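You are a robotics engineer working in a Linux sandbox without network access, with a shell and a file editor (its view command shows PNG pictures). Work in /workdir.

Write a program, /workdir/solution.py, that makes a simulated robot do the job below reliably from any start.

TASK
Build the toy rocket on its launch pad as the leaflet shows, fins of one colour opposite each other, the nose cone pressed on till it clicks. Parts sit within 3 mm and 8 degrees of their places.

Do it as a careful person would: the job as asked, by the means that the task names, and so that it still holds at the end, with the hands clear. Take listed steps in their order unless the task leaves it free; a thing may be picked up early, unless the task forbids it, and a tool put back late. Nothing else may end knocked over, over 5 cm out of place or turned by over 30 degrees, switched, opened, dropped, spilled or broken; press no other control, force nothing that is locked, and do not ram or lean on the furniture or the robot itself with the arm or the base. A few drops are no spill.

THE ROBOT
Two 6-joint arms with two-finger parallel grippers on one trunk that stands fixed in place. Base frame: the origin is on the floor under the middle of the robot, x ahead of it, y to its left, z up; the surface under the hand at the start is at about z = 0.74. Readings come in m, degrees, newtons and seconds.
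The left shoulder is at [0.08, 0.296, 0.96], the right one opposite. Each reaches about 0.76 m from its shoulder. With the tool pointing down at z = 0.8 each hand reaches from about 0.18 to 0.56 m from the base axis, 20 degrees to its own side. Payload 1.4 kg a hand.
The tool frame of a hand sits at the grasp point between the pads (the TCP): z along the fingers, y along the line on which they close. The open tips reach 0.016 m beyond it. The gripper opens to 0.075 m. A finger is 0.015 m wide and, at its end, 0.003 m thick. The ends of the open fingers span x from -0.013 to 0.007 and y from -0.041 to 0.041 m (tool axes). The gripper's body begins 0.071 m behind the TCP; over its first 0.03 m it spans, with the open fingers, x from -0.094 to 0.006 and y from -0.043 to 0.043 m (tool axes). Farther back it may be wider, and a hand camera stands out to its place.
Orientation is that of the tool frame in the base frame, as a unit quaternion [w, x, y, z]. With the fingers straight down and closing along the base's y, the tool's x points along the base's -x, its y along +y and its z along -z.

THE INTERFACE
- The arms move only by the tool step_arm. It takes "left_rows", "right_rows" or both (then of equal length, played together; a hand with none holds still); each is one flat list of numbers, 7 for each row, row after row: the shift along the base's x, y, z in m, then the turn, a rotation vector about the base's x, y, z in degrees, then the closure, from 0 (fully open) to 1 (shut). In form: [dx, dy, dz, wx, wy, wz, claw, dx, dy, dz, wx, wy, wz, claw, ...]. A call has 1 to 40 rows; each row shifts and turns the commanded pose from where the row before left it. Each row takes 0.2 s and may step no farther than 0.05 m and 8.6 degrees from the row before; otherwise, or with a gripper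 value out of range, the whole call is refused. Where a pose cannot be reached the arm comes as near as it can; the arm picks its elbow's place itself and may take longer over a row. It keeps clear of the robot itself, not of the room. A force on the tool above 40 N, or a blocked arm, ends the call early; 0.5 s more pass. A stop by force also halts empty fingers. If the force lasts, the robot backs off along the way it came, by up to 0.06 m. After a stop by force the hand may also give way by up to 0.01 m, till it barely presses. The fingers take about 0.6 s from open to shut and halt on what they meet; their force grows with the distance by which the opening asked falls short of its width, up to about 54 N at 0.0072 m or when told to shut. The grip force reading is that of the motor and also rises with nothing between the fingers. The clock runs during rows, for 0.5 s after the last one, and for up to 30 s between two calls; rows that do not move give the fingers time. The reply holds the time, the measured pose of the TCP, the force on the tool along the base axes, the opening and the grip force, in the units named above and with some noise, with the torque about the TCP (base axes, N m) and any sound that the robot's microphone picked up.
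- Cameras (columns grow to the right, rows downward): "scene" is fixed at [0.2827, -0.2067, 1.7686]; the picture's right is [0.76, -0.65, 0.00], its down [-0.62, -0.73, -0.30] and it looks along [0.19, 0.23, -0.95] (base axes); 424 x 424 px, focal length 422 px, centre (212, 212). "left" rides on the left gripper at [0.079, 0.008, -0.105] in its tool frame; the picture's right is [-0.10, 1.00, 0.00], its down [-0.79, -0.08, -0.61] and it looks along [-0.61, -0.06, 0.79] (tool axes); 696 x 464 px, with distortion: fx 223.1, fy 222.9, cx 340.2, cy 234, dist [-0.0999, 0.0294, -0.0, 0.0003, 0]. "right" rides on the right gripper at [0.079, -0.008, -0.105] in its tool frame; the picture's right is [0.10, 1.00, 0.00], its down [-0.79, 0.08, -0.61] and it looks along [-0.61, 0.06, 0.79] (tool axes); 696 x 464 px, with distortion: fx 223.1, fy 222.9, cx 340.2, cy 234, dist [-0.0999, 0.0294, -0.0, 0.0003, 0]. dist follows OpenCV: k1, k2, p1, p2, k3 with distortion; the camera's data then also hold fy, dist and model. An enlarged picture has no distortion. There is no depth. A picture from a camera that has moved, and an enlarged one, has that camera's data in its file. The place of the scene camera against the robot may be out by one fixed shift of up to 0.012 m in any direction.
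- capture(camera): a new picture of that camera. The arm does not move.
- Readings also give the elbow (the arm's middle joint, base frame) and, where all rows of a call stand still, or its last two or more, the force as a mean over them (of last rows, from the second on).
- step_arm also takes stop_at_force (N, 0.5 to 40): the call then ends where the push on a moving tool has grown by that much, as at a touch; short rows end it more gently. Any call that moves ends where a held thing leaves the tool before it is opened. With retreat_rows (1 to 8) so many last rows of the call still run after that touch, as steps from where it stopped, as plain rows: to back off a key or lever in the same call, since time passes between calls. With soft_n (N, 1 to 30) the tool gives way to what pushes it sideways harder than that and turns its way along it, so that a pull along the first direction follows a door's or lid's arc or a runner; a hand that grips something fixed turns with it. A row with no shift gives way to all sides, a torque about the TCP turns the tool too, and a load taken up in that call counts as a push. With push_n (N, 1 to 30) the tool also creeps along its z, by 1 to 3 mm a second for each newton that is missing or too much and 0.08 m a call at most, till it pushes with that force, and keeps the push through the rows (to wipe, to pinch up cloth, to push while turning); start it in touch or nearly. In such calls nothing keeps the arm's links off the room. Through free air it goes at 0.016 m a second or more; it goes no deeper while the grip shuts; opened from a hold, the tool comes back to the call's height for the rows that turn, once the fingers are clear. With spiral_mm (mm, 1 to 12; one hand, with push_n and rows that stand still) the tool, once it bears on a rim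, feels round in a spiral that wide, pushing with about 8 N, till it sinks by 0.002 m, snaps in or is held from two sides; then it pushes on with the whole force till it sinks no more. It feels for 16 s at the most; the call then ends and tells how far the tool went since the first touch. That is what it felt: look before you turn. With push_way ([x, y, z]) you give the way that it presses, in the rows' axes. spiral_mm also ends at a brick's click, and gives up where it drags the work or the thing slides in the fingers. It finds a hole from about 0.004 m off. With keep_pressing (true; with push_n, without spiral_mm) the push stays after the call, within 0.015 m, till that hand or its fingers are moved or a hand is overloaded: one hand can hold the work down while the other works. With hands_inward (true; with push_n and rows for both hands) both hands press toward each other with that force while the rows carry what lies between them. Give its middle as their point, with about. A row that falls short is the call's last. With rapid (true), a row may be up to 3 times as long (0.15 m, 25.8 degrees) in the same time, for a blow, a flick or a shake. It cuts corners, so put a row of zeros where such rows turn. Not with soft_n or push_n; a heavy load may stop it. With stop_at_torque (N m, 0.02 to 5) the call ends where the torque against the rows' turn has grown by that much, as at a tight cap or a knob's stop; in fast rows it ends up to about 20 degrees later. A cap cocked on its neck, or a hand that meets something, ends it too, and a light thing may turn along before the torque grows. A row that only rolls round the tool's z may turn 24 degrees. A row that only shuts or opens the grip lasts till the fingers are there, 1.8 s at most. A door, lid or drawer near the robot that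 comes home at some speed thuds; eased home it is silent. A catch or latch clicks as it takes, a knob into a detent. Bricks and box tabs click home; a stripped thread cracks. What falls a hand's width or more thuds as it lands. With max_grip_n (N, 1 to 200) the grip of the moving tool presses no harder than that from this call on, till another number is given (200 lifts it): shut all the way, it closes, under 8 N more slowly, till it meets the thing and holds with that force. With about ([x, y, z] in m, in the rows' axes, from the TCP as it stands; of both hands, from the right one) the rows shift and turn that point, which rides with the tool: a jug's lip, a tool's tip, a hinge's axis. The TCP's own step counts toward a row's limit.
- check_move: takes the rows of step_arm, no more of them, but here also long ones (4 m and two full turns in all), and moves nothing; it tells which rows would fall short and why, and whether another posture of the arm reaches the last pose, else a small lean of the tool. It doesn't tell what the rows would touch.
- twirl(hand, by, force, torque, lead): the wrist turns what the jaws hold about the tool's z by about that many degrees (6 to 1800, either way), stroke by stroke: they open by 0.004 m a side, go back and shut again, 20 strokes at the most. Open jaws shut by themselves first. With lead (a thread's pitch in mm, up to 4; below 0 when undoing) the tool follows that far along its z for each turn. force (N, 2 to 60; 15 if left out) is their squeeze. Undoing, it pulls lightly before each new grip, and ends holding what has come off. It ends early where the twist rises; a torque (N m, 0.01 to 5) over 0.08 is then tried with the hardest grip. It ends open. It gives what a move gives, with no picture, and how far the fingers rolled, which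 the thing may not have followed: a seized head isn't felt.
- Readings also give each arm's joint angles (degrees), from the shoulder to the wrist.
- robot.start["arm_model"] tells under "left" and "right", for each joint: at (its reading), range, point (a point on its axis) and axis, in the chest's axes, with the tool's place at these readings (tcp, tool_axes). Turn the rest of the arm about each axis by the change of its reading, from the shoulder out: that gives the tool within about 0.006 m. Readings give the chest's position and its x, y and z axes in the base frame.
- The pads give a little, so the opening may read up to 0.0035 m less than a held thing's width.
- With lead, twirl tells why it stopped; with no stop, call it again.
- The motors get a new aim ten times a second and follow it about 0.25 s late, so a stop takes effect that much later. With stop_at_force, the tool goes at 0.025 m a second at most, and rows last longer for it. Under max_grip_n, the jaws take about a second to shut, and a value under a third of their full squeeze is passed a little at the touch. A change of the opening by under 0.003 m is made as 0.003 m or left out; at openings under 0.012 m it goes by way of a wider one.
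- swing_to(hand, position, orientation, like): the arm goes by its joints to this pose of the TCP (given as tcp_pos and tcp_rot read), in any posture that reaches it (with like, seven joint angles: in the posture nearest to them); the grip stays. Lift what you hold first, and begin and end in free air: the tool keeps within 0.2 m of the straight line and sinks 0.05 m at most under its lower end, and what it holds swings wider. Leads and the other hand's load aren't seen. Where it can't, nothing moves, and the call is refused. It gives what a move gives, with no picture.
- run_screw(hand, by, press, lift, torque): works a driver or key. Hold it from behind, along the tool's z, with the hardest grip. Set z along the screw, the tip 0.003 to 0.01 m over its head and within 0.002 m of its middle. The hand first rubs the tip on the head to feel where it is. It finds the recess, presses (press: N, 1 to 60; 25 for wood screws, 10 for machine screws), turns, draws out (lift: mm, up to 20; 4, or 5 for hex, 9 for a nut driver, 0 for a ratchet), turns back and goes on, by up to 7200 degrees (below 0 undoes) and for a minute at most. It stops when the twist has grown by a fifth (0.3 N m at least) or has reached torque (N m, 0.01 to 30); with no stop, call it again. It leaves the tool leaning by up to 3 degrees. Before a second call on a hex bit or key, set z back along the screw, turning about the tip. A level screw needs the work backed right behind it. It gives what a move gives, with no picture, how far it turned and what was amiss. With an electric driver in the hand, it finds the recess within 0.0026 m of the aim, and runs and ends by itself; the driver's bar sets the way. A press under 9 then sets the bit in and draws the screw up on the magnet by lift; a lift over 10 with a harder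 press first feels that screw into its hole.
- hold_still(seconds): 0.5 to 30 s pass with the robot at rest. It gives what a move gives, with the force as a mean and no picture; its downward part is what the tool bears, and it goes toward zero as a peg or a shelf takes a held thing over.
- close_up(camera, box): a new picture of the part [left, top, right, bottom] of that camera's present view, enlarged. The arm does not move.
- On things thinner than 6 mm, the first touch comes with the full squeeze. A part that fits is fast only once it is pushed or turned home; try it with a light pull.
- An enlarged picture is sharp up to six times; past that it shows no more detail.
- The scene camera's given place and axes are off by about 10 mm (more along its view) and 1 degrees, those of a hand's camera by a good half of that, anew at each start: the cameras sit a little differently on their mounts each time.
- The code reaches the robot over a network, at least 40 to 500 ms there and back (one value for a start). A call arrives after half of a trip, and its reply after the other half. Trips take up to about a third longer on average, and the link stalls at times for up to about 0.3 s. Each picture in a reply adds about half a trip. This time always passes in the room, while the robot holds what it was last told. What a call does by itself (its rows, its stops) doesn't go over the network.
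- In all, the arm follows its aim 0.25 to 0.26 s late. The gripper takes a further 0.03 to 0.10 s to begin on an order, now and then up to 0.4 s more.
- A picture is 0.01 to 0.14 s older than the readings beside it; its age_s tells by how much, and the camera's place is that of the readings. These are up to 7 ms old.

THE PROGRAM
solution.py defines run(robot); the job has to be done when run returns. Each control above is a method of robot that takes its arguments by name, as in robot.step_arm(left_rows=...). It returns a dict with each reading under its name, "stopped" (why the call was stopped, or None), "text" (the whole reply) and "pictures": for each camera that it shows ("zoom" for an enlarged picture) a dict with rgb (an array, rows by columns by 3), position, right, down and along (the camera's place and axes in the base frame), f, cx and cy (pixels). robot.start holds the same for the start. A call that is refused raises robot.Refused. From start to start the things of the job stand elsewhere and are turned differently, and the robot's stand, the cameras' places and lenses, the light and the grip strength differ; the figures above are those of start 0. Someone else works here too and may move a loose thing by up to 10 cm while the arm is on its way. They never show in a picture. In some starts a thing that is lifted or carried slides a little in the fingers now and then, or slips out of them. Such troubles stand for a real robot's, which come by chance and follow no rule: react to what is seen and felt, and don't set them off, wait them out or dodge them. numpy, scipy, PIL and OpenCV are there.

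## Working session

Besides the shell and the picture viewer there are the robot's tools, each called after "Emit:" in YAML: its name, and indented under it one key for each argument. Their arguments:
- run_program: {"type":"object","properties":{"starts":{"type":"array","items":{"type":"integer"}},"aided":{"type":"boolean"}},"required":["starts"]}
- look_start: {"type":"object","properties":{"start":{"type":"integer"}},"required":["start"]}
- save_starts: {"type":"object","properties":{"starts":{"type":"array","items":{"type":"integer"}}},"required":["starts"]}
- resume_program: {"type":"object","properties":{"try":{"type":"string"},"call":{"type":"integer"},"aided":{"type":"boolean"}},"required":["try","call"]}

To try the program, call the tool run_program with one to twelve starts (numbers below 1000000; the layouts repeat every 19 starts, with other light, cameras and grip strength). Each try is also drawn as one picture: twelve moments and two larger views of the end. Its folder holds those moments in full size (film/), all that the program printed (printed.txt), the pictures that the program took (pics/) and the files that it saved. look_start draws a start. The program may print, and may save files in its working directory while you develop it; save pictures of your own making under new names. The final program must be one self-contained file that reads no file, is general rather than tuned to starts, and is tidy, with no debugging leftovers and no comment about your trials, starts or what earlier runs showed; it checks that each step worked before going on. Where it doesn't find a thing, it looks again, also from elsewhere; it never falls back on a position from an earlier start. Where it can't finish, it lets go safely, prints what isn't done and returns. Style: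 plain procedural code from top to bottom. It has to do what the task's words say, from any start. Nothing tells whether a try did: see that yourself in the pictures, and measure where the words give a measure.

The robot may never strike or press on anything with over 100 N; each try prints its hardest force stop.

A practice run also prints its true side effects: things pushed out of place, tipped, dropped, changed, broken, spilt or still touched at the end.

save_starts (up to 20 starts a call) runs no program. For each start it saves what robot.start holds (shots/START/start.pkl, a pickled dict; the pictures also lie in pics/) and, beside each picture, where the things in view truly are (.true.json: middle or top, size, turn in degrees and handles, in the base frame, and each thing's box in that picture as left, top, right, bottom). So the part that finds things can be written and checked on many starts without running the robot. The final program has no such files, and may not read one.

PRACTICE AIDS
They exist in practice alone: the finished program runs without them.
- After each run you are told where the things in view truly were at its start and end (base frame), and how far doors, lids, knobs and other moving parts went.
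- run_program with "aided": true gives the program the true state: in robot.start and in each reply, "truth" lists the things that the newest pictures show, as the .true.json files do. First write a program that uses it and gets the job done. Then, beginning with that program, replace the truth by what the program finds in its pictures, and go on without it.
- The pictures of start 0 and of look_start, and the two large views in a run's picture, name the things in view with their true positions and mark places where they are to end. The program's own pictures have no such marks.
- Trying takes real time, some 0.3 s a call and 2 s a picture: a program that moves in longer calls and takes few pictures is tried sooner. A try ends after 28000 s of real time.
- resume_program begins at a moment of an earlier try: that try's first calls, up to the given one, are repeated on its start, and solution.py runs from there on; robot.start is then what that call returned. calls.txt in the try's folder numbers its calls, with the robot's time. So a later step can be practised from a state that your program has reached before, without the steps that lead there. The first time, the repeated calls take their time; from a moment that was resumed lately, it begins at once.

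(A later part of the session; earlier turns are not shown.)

```bash
cd /workdir/dev && cat p4_look.py p5_survey.py
```

```text
from p3_room import *


# ---------------------------------------------------------------- pictures and calibration

def camera_of(arm, q):
    return tool_pose(arm, q) @ pose(turn(arm["errors"][9:]), arm["errors"][6:9]) @ arm["mount"]


def photograph(arm, point=None, extent=0.14):
    """An enlarged picture of so many metres round the point; without a point, the whole view."""
    lens = arm["lens"]
    full = np.array(lens["rgb"].shape[1::-1])
    middle, half = full / 2, full / 2
    if point is not None:
        p = apply(inv(camera_of(arm, arm["q"])), point)
        xy = p[:2] / max(p[2], 0.02)
        bulge = np.polyval([lens["dist"][1], lens["dist"][0], 1], min(xy @ xy, 3))
        half = half / np.clip(full[1] * size(p) / extent / lens["f"], 1, 6)
        middle = np.clip([lens["cx"], lens["cy"]] + lens["f"] * xy * bulge, half, full - half)
    box = [int(round(x)) for x in (*(middle - half), *(middle + half))]
    picture = arm["robot"].close_up(camera=arm["side"], box=box)["pictures"]["zoom"]
    arm["q"] = past_backlash(arm, solve_chain(arm, camera_pose(picture) @ inv(arm["told_mount"]), arm["q"]))
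    return dict(rgb=cv2.GaussianBlur(picture["rgb"].astype(np.float32), (0, 0), 0.8), maps={}, f=picture["f"],
                c=np.array([picture["cx"], picture["cy"]]) - 0.5, arm=arm, q=arm["q"], T=camera_of(arm, arm["q"]))


def find_fingers(arm):
    """Learns from the fingers in its picture how the camera sits on the hand."""
    view = photograph(arm, apply(tool_pose(arm), [0.005, 0, 0.008]), 0.095)
    view["rgb"] *= 40 / max(np.percentile(view["rgb"].max(2), 10), 5)
    view["T"] = arm["told_mount"]
    way = view["T"][:3, 2]
    guesses = [pose(p=way * depth) for depth in np.linspace(-0.021, 0.021, 11)]
    T, score = locate(view, fingers_shape(arm["width"]), guesses, 0.0119, (0.004, 0.15))
    note("fingers", arm["side"], score, T[:3, 3] * 1e3, turn_vector(T[:3, :3]) / DEG)  # DEV
    if score > arm["mount_score"]:
        arm["mount"], arm["mount_score"] = inv(T) @ arm["told_mount"], score


def sighting_terms(room, shape, sighting):
    """Where one sighting puts the thing, how that changes with the calibration, and how sure it is."""
    arm, q, seen, score = sighting
    camera = camera_of(arm, q)
    T = camera @ seen
    centre = apply(T, shape["middle"])
    tool, J, _ = chain(arm, q + arm["errors"][:6])
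    R, zero = tool[:3, :3], np.zeros((3, 3))
    J = np.hstack([J, np.block([[R, zero], [zero, R]])])
    J[:3] += np.cross(J[3:].T, centre - tool[:3, 3]).T
    rates = np.zeros((6, 25))
    first = 12 * (arm is room["arms"][1])
    rates[:, first:first + 12] = J
    way = centre - camera[:3, 3]
    place = 0.0007 ** 2 * np.eye(3) + 0.01 ** 2 * np.outer(way, way)
    slant = (shape["wobble"] * DEG) ** 2 * (np.eye(3) + 1e6 * shape["round"] * np.outer(T[:3, 2], T[:3, 2]))
    return T, rates, np.linalg.inv(np.block([[place, zero], [zero, slant]])) * (0.05 + ramp(score, 0.55, 0.8))


def carry_along(room):
    """Parts that are mounted go where the part under them goes."""
    for thing in room["things"].values():
        base = thing["on"] and room["things"][thing["on"][0]]
        if base and base["T"] is not None and not thing["sightings"]:
            thing["T"] = base["T"] @ thing["on"][1]


def calibrate(room):
    """Sets the errors of both arms' joints and cameras, and the board's height, so that all
    sightings of one thing agree and standing things stand level on the board."""
    arms = room["arms"]
    spread = np.array(([2.5 * DEG] * 6 + [0.0005] * 3 + [0.6 * DEG] * 3) * 2 + [0.004])
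    for _ in range(4):
        x = np.r_[arms[0]["errors"], arms[1]["errors"], room["floor"] - BOARD]
        H, pull = np.diag(spread ** -2), -x / spread ** 2
        for shape, raised, sightings in room["series"]:
            terms = [sighting_terms(room, shape, s) for s in sightings]
            last = terms[-1][0]
            if tilt(last) < 12 and shape["stands"]:
                level = pose(turn_onto(last[:3, 2], UP) @ last[:3, :3], [*last[:2, 3], room["floor"] + raised])
                rates = np.zeros((6, 25))
                rates[2, 24] = 1
                terms.append((level, rates, np.diag([0, 0, 0.0005 ** -2, (0.15 * DEG) ** -2, (0.15 * DEG) ** -2, 0])))
            offsets = np.array([np.r_[apply(T, shape["middle"]), np.cross(last[:3, 2], T[:3, 2]) if shape["round"]
                                      else gap(last, T)[3:]] for T, _, _ in terms])
            rates, trust = (np.array([term[k] for term in terms]) for k in (1, 2))
            offsets -= offsets[len(sightings) - 1]
            sure = trust
            for _ in range(3):
                mean = np.linalg.solve(sure.sum(0), np.einsum("nij,nj->i", sure, offsets))
                miss = np.einsum("ni,nij,nj->n", offsets - mean, trust, offsets - mean)
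                sure = trust / (1 + miss / room["leeway"])[:, None, None]
            rates = rates - np.linalg.solve(sure.sum(0), (sure @ rates).sum(0))
            H += np.einsum("nia,nij,njb->ab", rates, sure, rates, optimize=True)
            pull -= np.einsum("nia,nij,nj->a", rates, sure, offsets - mean)
        x += np.linalg.solve(H, pull)
        arms[0]["errors"], arms[1]["errors"], room["floor"] = x[:12], x[12:24], BOARD + x[24]
    for thing in room["things"].values():
        if thing["sightings"]:
            arm, q, seen, _ = thing["sightings"][-1]
            thing["T"] = camera_of(arm, q) @ seen
    carry_along(room)


def nearest_alike(shape, T, other):
    """Of the poses that look like T, the one that is turned most like the other."""
    angle = heading(T[:3, :3].T @ turn_onto(other[:3, 2], T[:3, 2]) @ other[:3, 0])
    return T @ pose(rz(angle - (wrapped(angle, 360 / shape["folds"]) if shape["folds"] else 0)))


def riders_of(room, thing):
    """All that is mounted on the thing, or on its riders."""
    first = [other for other in room["things"].values() if other["on"] and room["things"][other["on"][0]] is thing]
    return first + [rider for other in first for rider in riders_of(room, other)]


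def record(room, thing, view, T, score):
    """Takes note that the view shows the thing at this pose."""
    shape = thing["shape"]
    if thing["T"] is not None:
        T = nearest_alike(shape, T, thing["T"])
        way = gap(thing["T"], T)
        if size(way[:3]) > room["stray"] or (not shape["round"] and size(way[3:]) > 15 * DEG):
            note("moved", way[:3] * 1e3, way[3:] / DEG)  # DEV
            thing["sightings"] = []
    if not thing["sightings"]:
        room["series"].append((shape, thing["raised"], thing["sightings"]))
    thing["sightings"].append((view["arm"], view["q"], inv(view["T"]) @ T, score))
    for rider in riders_of(room, thing):
        rider["sightings"] = []
    calibrate(room)
    view["T"] = camera_of(view["arm"], view["q"])


def hiders_of(room, name):
    """The shapes that may hide parts of the named thing."""
    thing = room["things"][name]
    hiders = [(fingers_shape(round(arm["width"], 3)), tool_pose(arm)) for arm in room["arms"]]
    if thing["T"] is not None:
        hiders += [(other["shape"], other["T"]) for other in room["things"].values()
                   if other is not thing and other["T"] is not None and size(other["T"][:3, 3] - thing["T"][:3, 3]) < 0.13
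                   and not (name == "holder" and in_holder(other))]
    return hiders


def middle_of(thing):
    return apply(thing["T"], thing["shape"]["middle"])


def is_fin(thing):
    return "fin" in thing["shape"]


def in_holder(thing):
    return bool(thing["on"]) and thing["on"][0] == "holder"


def appearance(room, name):
    """The named thing's shape. The holder is seen together with its fins."""
    cargo = [(fin_shape("yellow or blue"), fin["on"][1]) for fin in room["things"].values() if name == "holder" and in_holder(fin)]
    return dict(room["things"][name]["shape"], cargo=cargo)


def foot_of(shape, T):
    return apply(T, shape["skin"])[:, 2].min()


def sight(room, view, name, guess, limit=0.012):
    """Where the view shows the named thing, near the guess, and how well."""
    shape, hiders, fits = appearance(room, name), hiders_of(room, name), []
    for angle in (0, 45, 15, -15, 30, -30) if shape["folds"] == 4 else (0,):
        T, _ = locate(view, shape, [guess @ pose(rz(angle))], limit, (limit, 3), hiders)
        fits.append(refit(view, shape, T, (limit, 3), hiders))
        if fits[-1][1] > 0.8:
            break
    T, score = max(fits, key=lambda f: f[1])
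    T = nearest_alike(shape, T, guess)
    shown(view, shape, T, score, hiders)  # DEV
    note("  sight", name, view["arm"]["side"], np.array([f[1] for f in fits]), gap(guess, T) / [MM, MM, MM, DEG, DEG, DEG])  # DEV
    return T, score


def spot(room, arm, name, limit=0.012, beside=None):
    """Looks for the thing where it is thought to be, from where the arm is. Gives the view,
    which also takes in the thing beside it."""
    thing, other = room["things"][name], room["things"][beside or name]
    extent = min(0.165, 2.2 * (thing["shape"]["reach"] + limit)) + 0.8 * size(middle_of(other) - middle_of(thing))
    view = photograph(arm, (middle_of(thing) + middle_of(other)) / 2, extent)
    T, score = sight(room, view, name, thing["T"], limit)
    if score < GOOD:
        raise Trouble("the %s is not where it was" % name)
    record(room, thing, view, T, score)
    return view


def stands_proud(room, view, name):
    """How far the view shows a mounted part above its place; infinite if it doesn't show it there."""
    thing, hiders = room["things"][name], hiders_of(room, name)
    T, score = max((refit(view, thing["shape"], thing["T"] @ pose(p=height * UP), (0.0005, 0.7), hiders, (5, 4, 3))
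                    for height in np.arange(0, 0.044, 0.0015)), key=lambda f: f[1])
    shown(view, thing["shape"], T, score, hiders)  # DEV
    note("  proud", name, score, gap(thing["T"], T) / [MM, MM, MM, DEG, DEG, DEG])  # DEV
    return (inv(thing["T"]) @ T)[2, 3] if score > 0.42 else np.inf


def resting_poses(room, shape, view, uv):
    """The ways in which the shape may rest with its coloured mark at this pixel."""
    for slant, yaws in shape["rests"]:
        for yaw in yaws:
            T = pose(rz(yaw) @ slant)
            mark = apply(T, shape["mark"])
            yield shifted(T, on_level(view, uv, room["floor"] + mark[2] - foot_of(shape, T)) - mark)


def blobs(room, view, paint):
    """The middle pixels of the patches of this paint that may be parts on the table, nearest first."""
    mask = cv2.dilate((paint_share(view["rgb"], paint) > 0.5).astype(np.uint8), np.ones((5, 5)))
    _, _, boxes, middles = cv2.connectedComponentsWithStats(mask)
    patches = []
    for box, uv in zip(boxes[1:], middles[1:]):
        point = on_level(view, uv, room["floor"] + 0.025)
        width = max(box[2:4] - 4) * apply(inv(view["T"]), point)[2] / view["f"]
        if 0.018 < width < 0.22 and box[4] > 60 and 0.17 < point[0] < 0.72 and abs(point[1]) < 0.65:
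            patches.append((point[0], uv))
    return [uv for _, uv in sorted(patches, key=lambda patch: patch[0])]


def on_level(view, uv, height):
    eye, way = view["T"][:3, 3], ray(view, uv)
    return eye + way * (height - eye[2]) / min(way[2], -1e-3)


def covers(view, thing, uv):
    outline_ = cv2.convexHull(project(view, apply(thing["T"], thing["shape"]["skin"])).astype(np.float32))
    return cv2.pointPolygonTest(outline_, (float(uv[0]), float(uv[1])), True) > -4


def laden(room, name):
    """The named thing's appearance, with its edges hidden where parts are mounted on it."""
    thing, shape = room["things"][name], appearance(room, name)
    solids = [planes @ inv(rider["T"]) @ thing["T"] for rider in riders_of(room, thing) if not in_holder(rider)
              for planes in rider["shape"]["solids"]]
    return dict(shape, solids=shape["solids"] + solids)


def search(room, arm, names):
    """Looks over the arm's whole view for the named things. Gives those that it has found."""
    wide, things, found = photograph(arm), room["things"], []
    room["wide"].append(wide)
    fingers = [(fingers_shape(round(a["width"], 3)), tool_pose(a)) for a in room["arms"]]
    for paint in dict.fromkeys(things[name]["shape"]["sign"] for name in names):
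        patches, zooms = blobs(room, wide, paint), 0
        while patches and zooms < 4:
            wanted = [name for name in names if name not in found and things[name]["shape"]["sign"] == paint]
            if not wanted:
                break
            wide["T"] = camera_of(arm, wide["q"])
            known = {name: thing for name, thing in things.items() if thing["T"] is not None}
            uv = patches.pop(np.argmin([sum(covers(wide, thing, uv) * (-3 if name in wanted else 1)
                                            for name, thing in known.items()) for uv in patches]))
            if any(covers(wide, known[name], uv) for name in found):
                continue
            point = on_level(wide, uv, room["floor"] + 0.025)
            view, fits = photograph(arm, point, 0.035 + 2.2 * max(things[name]["shape"]["reach"] for name in wanted)), []
            zooms += 1
            for name in wanted:
                shape = laden(room, name)
                guesses = list(resting_poses(room, shape, view, project(view, point)))
                T, _ = locate(view, shape, guesses + [things[name]["T"]] * (name in known), 0.04, (0.03, 5), fingers, keep=4)
                T, score = refit(view, shape, T, (0.03, 5), fingers, (7, 5, 4, 3))
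                shown(view, shape, T, score)  # DEV
                note("search", name, arm["side"], point, score, T[:3, 3], tilt(T), foot_of(shape, T))  # DEV
                twin = any(other != name and thing["shape"]["paint"] == shape["paint"] and is_fin(thing)
                           and size(middle_of(thing) - apply(T, shape["middle"])) < 0.02 for other, thing in known.items())
                if score > 0.55 and abs(foot_of(shape, T) - room["floor"]) < room["stray"] + 0.01 and not twin:
                    fits.append((score, name, T))
            if fits:
                score, name, T = max(fits, key=lambda f: f[0])
                record(room, things[name], view, T, score)
                found.append(name)
    return found


def viewing_pose(arm, point, yaw, lean, distance, above=22):
    """The tool's pose from which its camera sees the point, so many degrees above the picture's middle."""
    R = hand_turn(yaw, lean)
    way = R @ arm["mount"][:3, :3] @ rx(above) @ UP
    return pose(R, point - distance * way - R @ arm["mount"][:3, 3])


def look_from(room, arm, point, yaw, lean, distance):
    """Takes the camera to look at the point, from as near to this heading, lean and distance as it can."""
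    options = [(abs(dy) / 15 + abs(dl) / 10 + dd / 0.03, viewing_pose(arm, point, yaw + dy, lean + dl, distance + dd))
               for dy in (0, -12, 12, -25, 25, -45, 45) for dl in (0, -8, 8, -16, 16, -28) for dd in (0, 0.02, 0.04, 0.07, 0.11)]
    for cost, T in sorted(options, key=lambda option: option[0]):
        q = posture(arm, T)
        if q is not None and clearance(room, arm, q, load=load_of(room, arm)) > 0.02:
            note("look from", arm["side"], cost)  # DEV
            return travel(room, arm, T)
    raise Trouble("no place to look from")
from p4_look import *


# ---------------------------------------------------------------- finding the parts

FINS = ["first yellow fin", "second yellow fin", "first blue fin", "second blue fin"]
HOLDER_PLACES = [pose(rz(180), [0.024, y, 0.004]) for y in (0.054, 0.018, -0.018, -0.054)]


def new_thing(shape, on=None):
    """on: the part that it is mounted on and its pose there; raised: its height over the board."""
    return dict(shape=shape, T=None, sightings=[], on=on, raised=0.0)


def new_room(robot):
    things = dict(pad=new_thing(pad_shape()), hub=new_thing(hub_shape()), holder=new_thing(holder_shape()),
                  tube=new_thing(tube_shape()), cone=new_thing(cone_shape()))
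    things.update({name: new_thing(fin_shape(name.split()[1]), ("holder", place)) for name, place in zip(FINS, HOLDER_PLACES)})
    return dict(arms=[new_arm(robot, "left"), new_arm(robot, "right")], things=things, floor=BOARD, far=0.62,
                series=[], wide=[], stray=0.07, leeway=400, doubt=0, dice=np.random.default_rng(0))


def lookouts(arm):
    """Poses from which the hand's camera looks over the table."""
    s = side_of(arm)
    places = [(0.27, 0.17, 1.03, -25, 20), (0.27, 0.36, 1.02, 5, 26), (0.33, 0.16, 0.98, -75, 14), (0.36, 0.12, 1.0, -5, 30),
              (0.24, 0.22, 0.96, -30, 0), (0.4, 0.3, 1.02, -60, 35), (0.3, 0.42, 1.0, 40, 20)]
    return [pose(hand_turn(s * yaw, lean), [x, s * y, z]) for x, y, z, yaw, lean in places]


def look_round(room, names, again=((), ())):
    """Searches for the named things from one lookout after another. From its first three,
    each arm also looks at those listed for it, even when they have been found."""
    missing = list(names)
    for numbers in ((0, 1, 2), (3, 4, 5, 6)):
        for arm, own in zip(room["arms"], again):
            for number in numbers:
                wanted = list(dict.fromkeys(missing + list(own) * (number < 3)))
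                if wanted:
                    travel(room, arm, lookouts(arm)[number])
                    if arm["mount_score"] < 0.65 and not arm["holds"]:
                        find_fingers(arm)
                    found = search(room, arm, wanted)
                    missing = [name for name in missing if name not in found]
            go_home(room, arm)
    if missing:
        raise Trouble("can't find the " + " or the ".join(missing))


def survey(room):
    """Finds all parts that are not in the hands. The first time, it also calibrates the arms by them."""
    things = room["things"]
    for arm in sorted(room["arms"], key=lambda arm: -side_of(arm) * tool_pose(arm)[1, 3]):
        go_home(room, arm)
    for thing in things.values():
        thing["sightings"] = []
    names = [name for name, thing in things.items() if not (thing["on"] or is_fin(thing) or holding(room, name))]
    if "board" in room:
        look_round(room, names)
    else:
        look_round(room, names, (names, ["hub", "holder", "pad"]))
        room["stray"], room["leeway"] = 0.02, 20
        calibrate(room)
        room["board"] = board_outline(room)
        note("board", room["board"].min(0), room["board"].max(0))  # DEV
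    room["wide"] = []
    room["far"] = 0.02 + max(room["board"][:, 0].max(), *(apply(t["T"], t["shape"]["skin"])[:, 0].max() for t in loose_things(room)))
    versus(room)  # DEV


def board_outline(room):
    """The corners of the green board."""
    grid = np.stack(np.meshgrid(np.arange(0.1, 0.75, 0.004), np.arange(-0.6, 0.6, 0.004), [room["floor"]]), -1)[:, :, 0]
    votes = 0
    for view in room["wide"]:
        view["T"] = camera_of(view["arm"], view["q"])
        uv = project(view, grid).astype(np.float32)
        votes = votes + cv2.remap(paint_share(view["rgb"], "green").astype(np.float32), uv[..., 0], uv[..., 1], cv2.INTER_LINEAR)
    green = cv2.morphologyEx((votes > 1.2).astype(np.uint8), cv2.MORPH_OPEN, np.ones((5, 5)))
    _, labels, boxes, _ = cv2.connectedComponentsWithStats(green)
    points = grid[labels == 1 + boxes[1:, 4].argmax()][:, :2]
    return cv2.boxPoints(cv2.minAreaRect(points.astype(np.float32)))


def find_fins(room):
    """Looks which fin stands in each place of the holder, and searches the table for the rest."""
    arm, things, holder = room["arms"][1], room["things"], room["things"]["holder"]
    names, places = [name for name in FINS if name not in rocket_parts(room) and not holding(room, name)], list(HOLDER_PLACES)
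    for aside in (45, -40):
        if not names:
            return
        go_home(room, room["arms"][0])
        look_from(room, arm, middle_of(holder) + 0.015 * UP, aside, 10, 0.22)
        view = spot(room, arm, "holder", 0.02)
        for place in list(places):
            hiders = [(holder["shape"], holder["T"])]
            hiders += [(fin_shape("blue"), holder["T"] @ other) for other in HOLDER_PLACES if other is not place]
            fits = [(locate(view, things[name]["shape"], [holder["T"] @ place], 0.006, (0.002, 2), hiders)[1], name) for name in names]
            score, name = max(fits, key=lambda f: f[0], default=(0, None))
            note("fin", name, np.array([f[0] for f in fits]))  # DEV
            if score > 0.45:
                things[name].update(on=("holder", place), sightings=[])
                names, places = [n for n in names if n != name], [p for p in places if p is not place]
        for name in names:
            things[name].update(on=None, T=None, sightings=[])
        carry_along(room)
    if names:
        go_home(room, arm)
        look_round(room, names)
```

```bash
cd /workdir/dev && cat p6_grip.py
```

```text
from p5_survey import *


# ---------------------------------------------------------------- choosing a grip
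# A grip is the tool's pose in the axes of the thing. Grips are offered as (cost, arm, grip), and the places
# where a thing may end by a function of the arm and the grip that gives (cost, pose of the thing).

def backed(T, distance):
    """The tool's pose drawn back from T, half way between straight up and along its fingers."""
    way = UP - T[:3, 2]
    return shifted(T, distance * unit(way - T[:3, 1] * (way @ T[:3, 1])))


def upright(point, yaw=0):
    return pose(rz(yaw), point)


def width_between(shape, grip):
    """How wide the shape is where the pads meet it."""
    probes = block((-4, 0, 4), np.arange(-40, 40, 0.4), (-4, 2, 8, 14)) * MM
    points = apply(grip, probes)
    inside = np.any([(points @ planes[:, :3].T + planes[:, 3]).max(1) < 0.0002 for planes in shape["solids"]], axis=0)
    return np.ptp(probes[inside, 1]) if inside.any() else 0.0


def opening_for(width):
    return min(0.075, 0.017 + 1.35 * width)


def strain(room, arm, goal, opening, but, floor=None):
    """How unfit a pose is: infinite if out of reach, and growing as the room round the arm gets tight."""
    q = posture(arm, goal)
    if q is None:
        return np.inf
    free = clearance(room, arm, q, opening, None, but, floor, alone=True)
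    return 3 * ramp(joint_room(arm, q), 15, 3) ** 2 + max(0, 0.02 - free) / 0.005 + 20 * (free < 0.004)


def floor_for(room, thing, T):
    """How low the fingers may go to grip the thing at this pose. For a flat fin they touch the board."""
    return min(room["floor"], foot_of(thing["shape"], T)) - 0.012 * (is_fin(thing) and tilt(T) > 45)


def best_target(room, arm, name, grip, targets, bound=np.inf):
    """The target that suits this grip best, with its cost."""
    thing, best = room["things"][name], (bound, None)
    opening = opening_for(width_between(thing["shape"], grip))
    options = [(cost + room["doubt"] * room["dice"].random(), target) for cost, target in targets(arm, grip)]
    for cost, target in sorted(options, key=lambda t: t[0]):
        for goal in (target @ grip, shifted(target @ grip, 0.025 * UP), backed(target @ grip, 0.04)):
            if cost < best[0]:
                cost += strain(room, arm, goal, opening, [name, *rocket_parts(room)], floor_for(room, thing, target)) / 2
        best = min(best, (cost, target), key=lambda b: b[0])
    return best


def plan_grip(room, name, grips, targets=None):
    """The best of the grips for both taking the thing and bringing it to one of its targets.
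    After a failure, chance has a say, so that another way is tried."""
    thing, best = room["things"][name], (np.inf, None, None)
    grips = [(cost + room["doubt"] * room["dice"].random(), arm, grip) for cost, arm, grip in grips]
    for cost, arm, grip in sorted(grips, key=lambda g: g[0]):
        for back in (0, 0.025, 0.06):
            if cost < best[0]:
                cost += strain(room, arm, backed(thing["T"] @ grip, back), opening_for(width_between(thing["shape"], grip)),
                               [name], floor_for(room, thing, thing["T"])) / (1 + (back > 0))
        if targets and cost < best[0]:
            extra, target = best_target(room, arm, name, grip, targets, best[0] - cost)
            cost += np.inf if target is None else extra
        best = min(best, (cost, arm, grip), key=lambda b: b[0])
    note("plan", name, best[0], *([best[1]["side"], (thing["T"] @ best[2])[:3, 2], best[2][:3, 3] * 1e3] if best[1] else []))  # DEV
    return best


def top_grips(room, name, height, leans, cost=0):
    """Grips across a round, standing thing from above."""
    T = room["things"][name]["T"]
    level = turn_onto(T[:3, 2], UP * np.sign(T[2, 2])) @ T[:3, :3]
    return [(cost + abs(aside) / 30 + abs(lean - leans[0]) / 20, arm,
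             pose(level.T @ hand_turn(bearing(arm, T[:3, 3]) + aside, lean), [0, 0, height]))
            for arm in room["arms"] for aside in (0, -20, 20, -40, 40, -65, 65, -90, 90) for lean in leans]


def side_grips(room, name, height):
    """Grips across a round thing that lies on its side."""
    T = room["things"][name]["T"]
    return [(abs(lean) / 60 + abs(roll) / 8, arm,
             inv(T) @ pose(hand_turn(heading(T[:3, 2]) + flip, lean) @ rx(roll), apply(T, height * UP)) @ pose(p=[0, 0, -0.004 - abs(roll) / 3000]))
            for arm in room["arms"] for flip in (0, 180) for lean in (-30, -22, -12, 0, 12, 25, 35, 45) for roll in (0, -18, 18)]


def rail_grips(room):
    """Grips across the rails of the standing hub."""
    T = room["things"]["hub"]["T"]
    return [(abs(wrapped(heading(T[:3, 0]) + yaw - bearing(arm, T[:3, 3]))) / 50 + abs(lean - 25) / 20, arm,
             pose(hand_turn(yaw, lean), [0, 0, 0.04])) for arm in room["arms"] for yaw in (0, 90, 180, 270) for lean in (25, 15, 35, 5, -5, -15)]


def face_grips(room):
    """The right hand's grips on a fin's faces, which leave its root free."""
    return [(abs(lean - 35) / 10, room["arms"][1], pose(hand_turn(180, lean), [x, 0, 0.032]))
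            for lean, x in ((35, 0.0245), (25, 0.0265), (45, 0.0235), (17, 0.029), (10, 0.031))]


def edge_grips(room, name):
    """Grips on the root and the tip of a fin that lies flat."""
    T = room["things"][name]["T"]
    return [(abs(lean) / 10, arm, inv(T) @ pose(hand_turn(heading(T[:3, 2]) + flip, lean), apply(T, [0.022, 0, 0.008]) + 0.011 * UP))
            for arm in room["arms"] for flip in (0, 180) for lean in (0, 10, -10)]


def grips_for(room, name):
    """The ways to take the named part as it stands or lies."""
    thing = room["things"][name]
    slant = tilt(thing["T"])
    if is_fin(thing):
        return face_grips(room) if slant < 45 else edge_grips(room, name)
    if slant > 140:
        return top_grips(room, name, 0.02, (45, 55, -30))
    if slant > 45:
        return side_grips(room, name, dict(pad=0.05, hub=0.036, tube=0.068, cone=0.027)[name])
    if name == "hub":
        return rail_grips(room) + top_grips(room, name, 0.067, (20, 5, -10, -22), 2)
    return top_grips(room, name, *dict(pad=(0.062, (30, 20, 40, 50)), tube=(0.078, (28, 20, 36, 10)), cone=(0.03, (25, 15, 35, 45)))[name])


def spun_targets(T, step=15, centre=None, lean=100):
    """Targets for a thing that may end at this pose, or turned by so many steps about the vertical.
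    The best are those where the hand faces away from its shoulder and doesn't lean far."""
    centre = T[:3, 3] if centre is None else centre
    options = [turned(T, rz(yaw), centre) for yaw in range(0, 360, step)]
    return lambda arm, grip: [(abs(wrapped(heading((option @ grip)[:3, 1]) - 90 - bearing(arm, centre))) / 40
                               + max(0, 115 - tilt(option @ grip)) / 10, option) for option in options if tilt(option @ grip) > 180 - lean]


def free_place(room, name, radius, near):
    """A place on the board for the named thing, near the given one and clear of the others."""
    best, others = (np.inf,), loose_things(room, [name])
    for x in np.arange(0.28, 0.5, 0.01):
        for y in np.arange(-0.2, 0.3, 0.01):
            cost = size((np.array([x, y]) - near) * [1 + (x < 0.365) + (x > 0.445), 1])
            if cost < best[0]:
                ball = np.array([[x, y, room["floor"] + z, radius] for z in (0.002, 0.02, 0.04)])
                gaps = np.array([distance_to(thing, ball) for thing in others])
                inside = cv2.pointPolygonTest(room["board"], (x, y), True) - radius
                cost += 1.5 * np.sum((0.04 - gaps).clip(0)) + 10 * np.sum((0.015 - gaps).clip(0)) + 5 * max(0, 0.003 - inside)
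                best = min(best, (cost, x, y))
    note("free place", name, np.array(best))  # DEV
    return np.array([best[1], best[2], room["floor"]])


def handy_targets(room, name):
    """Targets on a free part of the board from where the thing is easily taken: standing if that can
    be done, or else lying with its head away from the arm. The cone's head is to point away from the pad."""
    thing = room["things"][name]
    shape = thing["shape"]
    site = free_place(room, name, max(0.04, 0.056 * (name == "pad")), (0.37, -0.17 if thing["T"][1, 3] < -0.1 and not is_fin(thing) else 0.23))

    def targets(arm, grip):
        spin = (heading(grip[:3, 1]) + 90) * shape["round"]
        away = heading(site - room["things"]["pad"]["T"][:3, 3]) if name == "cone" else bearing(arm, site)
        poses = [pose(slant @ rz(flip - spin)) for slant, _ in shape["rests"] if slant[2, 2] > -0.5
                 for flip in ((0, 180) if slant[2, 2] < 0.9 and not is_fin(thing) else (0,))]
        poses = [shifted(T, site - [*apply(T, shape["middle"])[:2], foot_of(shape, T)]) for T in poses]
        return [(cost + (tilt(T) > 45) * ((name != "cone") * 10 + abs(wrapped(heading(option[:3, 2]) - away)) / 15), option)
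                for T in poses for cost, option in spun_targets(T, centre=site, lean=80)(arm, grip)]
    return targets


# ---------------------------------------------------------------- taking and putting down

def back_off(arm, distance):
    """Draws the hand back, and towards the shoulder if it must."""
    here = tool_pose(arm)
    for drift in (0, 0.3, 0.7):
        goal = shifted(backed(here, distance), drift * distance * unit(arm["points"][1] - here[:3, 3]))
        if tool_line(arm, arm["q"], goal):
            return glide(arm, goal, free=False)


def get_clear(room, arm):
    """Takes the hand out of a tight place. From among the parts it goes upwards; else the way that gives room."""
    here, load, outward = tool_pose(arm), load_of(room, arm), np.array([0, side_of(arm), 0])
    if clearance(room, arm, arm["q"], load=load) > 0.02:
        return
    ways = [UP, UP - here[:3, 2], UP + outward, UP + unit(arm["points"][1] - here[:3, 3]), outward]
    paths = [path for path in (tool_line(arm, arm["q"], shifted(here, 0.06 * unit(way)), 0.007) for way in ways) if path]
    if clearance(room, arm, arm["q"], load=load, alone=True) > 0.004:
        paths.sort(key=lambda path: -min(0.015, clearance(room, arm, path[-1], load=load)))
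    if paths:
        follow(arm, paths[0], free=False)


def close_on(room, arm, name, grip, force=30):
    """Brings the open fingers round the thing and shuts them."""
    thing, helper = room["things"][name], other_arm(room, arm)
    width = width_between(thing["shape"], grip)
    if not helper["holds"]:
        go_home(room, helper)
    set_jaws(arm, opening_for(width))
    travel(room, arm, backed(thing["T"] @ grip, 0.06))
    for back in (0.022, 0):
        before = thing["T"]
        if thing["on"] and is_fin(thing):
            proud = stands_proud(room, spot(room, arm, thing["on"][0], beside=name), name)
            if proud == np.inf:
                raise Trouble("the %s is not where it was" % name)
            thing["T"] = thing["T"] @ pose(p=proud * UP * (proud > 0.002))
        else:
            spot(room, arm, name)
        thing["T"] = nearest_alike(thing["shape"], thing["T"], before)
        settle(arm, backed(thing["T"] @ grip, back), 0.002 if back else 0.0012)
    note("at grip", name, gap(tool_pose(arm), thing["T"] @ grip)[:3] * 1e3)  # DEV
    relax(arm)
    set_jaws(arm, 0, force)
    note("width", arm["width"] * 1e3, "of", width * 1e3, arm["reply"][arm["side"] + "_finger_force"])  # DEV
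    if abs(arm["width"] - width + 0.001) > min(0.1 * width + 0.0015, 0.0045):
        set_jaws(arm, opening_for(width))
        back_off(arm, 0.05)
        raise Trouble("the fingers have missed the %s" % name)
    arm.update(holds=name, grip=inv(tool_pose(arm)) @ thing["T"], held_width=arm["width"])
    thing["sightings"] = []


def held_pose(arm):
    return tool_pose(arm) @ arm["grip"]


def carry_to(arm, T):
    return T @ inv(arm["grip"])


def carry(room, arm, T):
    """Brings the held thing to this pose, with the other arm out of the way."""
    go_home(room, other_arm(room, arm))
    travel(room, arm, carry_to(arm, T))


def centred(arm, shape, T):
    """The pose nearest to T at which the thing is midway between the fingers and square to them."""
    across, middle = tool_pose(arm)[:3, 1], apply(T, shape["middle"])
    axis = T[:3, np.abs(across @ T[:3, :3]).argmax() if "fin" in shape else 2]
    along = across * (axis @ across)
    T = turned(T, turn_onto(axis, along if "fin" in shape else axis - along), middle)
    return shifted(T, across * ((tool_pose(arm)[:3, 3] - middle) @ across))


def see_held(room, arm):
    """Looks how the held thing sits in the fingers, for it may have slid or swung between them.
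    Tells whether it is seen there."""
    thing, tool, fits = room["things"][arm["holds"]], tool_pose(arm), []
    thing["T"] = centred(arm, thing["shape"], held_pose(arm))
    view = photograph(arm, middle_of(thing) - 0.008 * UP, 2.2 * (thing["shape"]["reach"] + 0.016))
    for sunk, angle in [(0, 0), (0.014, 0), (0.028, 0), (0, 15), (0, -15), (0.014, 25), (0.014, -25), (0, 35), (0, -35), (0, 60), (0, -60)]:
        guess = turned(shifted(thing["T"], -sunk * UP), turn(tool[:3, 1] * angle * DEG), tool[:3, 3])
        fits.append(sight(room, view, arm["holds"], centred(arm, thing["shape"], guess), 0.011 if angle == 0 else 0.018))
        if fits[-1][1] > 0.65:
            break
    T, score = max(fits, key=lambda f: f[1])
    if score > 0.45:
        thing["T"], arm["grip"] = T, inv(tool) @ T
    return score > 0.45


def held_well(room, arm):
    """Looks whether the held thing is still well between the pads."""
    return see_held(room, arm) and distance_to(room["things"][arm["holds"]], np.r_[tool_pose(arm)[:3, 3], 0][None]) < 0.007


def take(room, name, plan):
    """Picks the thing up as planned. Gives the arm."""
    _, arm, grip = plan
    if arm is None:
        raise Trouble("no hand can take the %s" % name)
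    close_on(room, arm, name, grip, 200 if name == "pad" else 30)
    room["things"][name].update(on=None, raised=0.0)
    arm["lift"] = 3.5 * (name == "pad")
    raised = shifted(tool_pose(arm), 0.035 * UP)
    glide(arm, raised if tool_line(arm, arm["q"], raised) else backed(tool_pose(arm), 0.035), 0.007, free=False)
    if not see_held(room, arm):
        raise Trouble("the %s can't be seen in the fingers" % name)
    return arm


def target_for(room, arm, targets):
    """The best target for the held thing, or None if the arm reaches none."""
    cost, target = best_target(room, arm, arm["holds"], inv(arm["grip"]), targets)
    note("target", arm["holds"], cost)  # DEV
    return target


def let_go(room, arm, retreat=0.05):
    thing = room["things"][arm["holds"]]
    arm["lift"] = 0.0
    relax(arm)
    thing["T"], arm["holds"] = held_pose(arm), None
    if thing["on"] and not is_fin(thing):
        base, place = thing["on"]
        thing["on"] = base, upright(place[:3, 3], heading((inv(room["things"][base]["T"]) @ thing["T"])[:3, 0]))
    carry_along(room)
    set_jaws(arm, opening_for(arm["width"]))
    back_off(arm, retreat)


def put_down(room, arm, targets=None):
    """Sets the held thing on the board at the best of the targets, or else in a handy way. One that
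    isn't seen in the fingers goes down in steps till it is felt to touch."""
    name = arm["holds"]
    target = target_for(room, arm, targets or handy_targets(room, name))
    if target is None:
        raise Trouble("the %s can't be set down" % name)
    carry(room, arm, shifted(target, 0.035 * UP))
    for height in [0.008] if see_held(room, arm) else np.arange(0.028, 0, -0.007):
        settle(arm, carry_to(arm, shifted(target, height * UP)), 0.003, 3)
        if held_pose(arm)[2, 3] > target[2, 3] + height + 0.004:
            break
    glide(arm, carry_to(arm, shifted(target, (height - 0.012) * UP)), 0.005, free=False)
    note("put down", gap(held_pose(arm), target) / [MM, MM, MM, DEG, DEG, DEG])  # DEV
    let_go(room, arm)
    spot(room, arm, name)


def fetch(room, name, targets):
    """Takes the part so that it can be brought to one of the targets. Where no grip serves well for
    that, the part is first set down in a handier way. Gives the arm and the target."""
    for detours in range(4):
        arm = holding(room, name)
        if not arm:
            grips = grips_for(room, name)
            plan = direct = plan_grip(room, name, grips, targets)
            if direct[0] > 6 + 8 * detours:
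                detour = plan_grip(room, name, grips, handy_targets(room, name))
                plan = detour if detour[0] + 2 < direct[0] else direct
            arm = take(room, name, plan)
            if plan is not direct:
                put_down(room, arm)
                continue
        target = target_for(room, arm, targets)
        if target is not None:
            return arm, target
        put_down(room, arm)
    raise Trouble("the %s can't be brought to its place" % name)


def hand_over(room, name):
    """The left hand holds a fin by its edges. It offers the fin to the right hand, which takes it by its faces."""
    left, right = room["arms"]
    best = (np.inf,)
    for yaw, lean, roll in block((-100, -70, -40), (25, 45, 65), range(-120, 121, 20)):
        offer = pose(hand_turn(yaw, lean) @ rz(roll), [0.36, 0.02, 0.95])
        burden = strain(room, left, offer, 0.07, []) + strain(room, left, offer @ pose(p=-0.04 * UP), 0.07, [])
        for cost, _, grip in face_grips(room)[:3]:
            goal = offer @ left["grip"] @ grip
            if burden + cost < best[0]:
                cost += burden + strain(room, right, goal, 0.022, []) + strain(room, right, backed(goal, 0.06), 0.022, [])
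                best = min(best, (cost, offer, grip), key=lambda b: b[0])
    note("hand over", best[0])  # DEV
    if best[0] > 20:
        return put_down(room, left)
    go_home(room, right)
    travel(room, left, best[1])
    see_held(room, left)
    close_on(room, right, name, best[2])
    left["holds"] = None
    set_jaws(left, 0.06)
    glide(left, tool_pose(left) @ pose(p=-0.04 * UP), free=False)
    go_home(room, left)
    see_held(room, right)


def fetch_fin(room, name):
    """Gets the fin into the right hand, held by its faces."""
    (left, right), fin = room["arms"], room["things"][name]
    for _ in range(6):
        if left["holds"]:
            hand_over(room, name)
        elif right["holds"] and right["width"] > 0.02:
            put_down(room, right)
        elif right["holds"]:
            return
        else:
            grips = [(cost + 5 * (arm is right), arm, grip) for cost, arm, grip in grips_for(room, name)]
            take(room, name, plan_grip(room, name, grips))
    raise Trouble("the %s can't be taken by its faces" % name)
```

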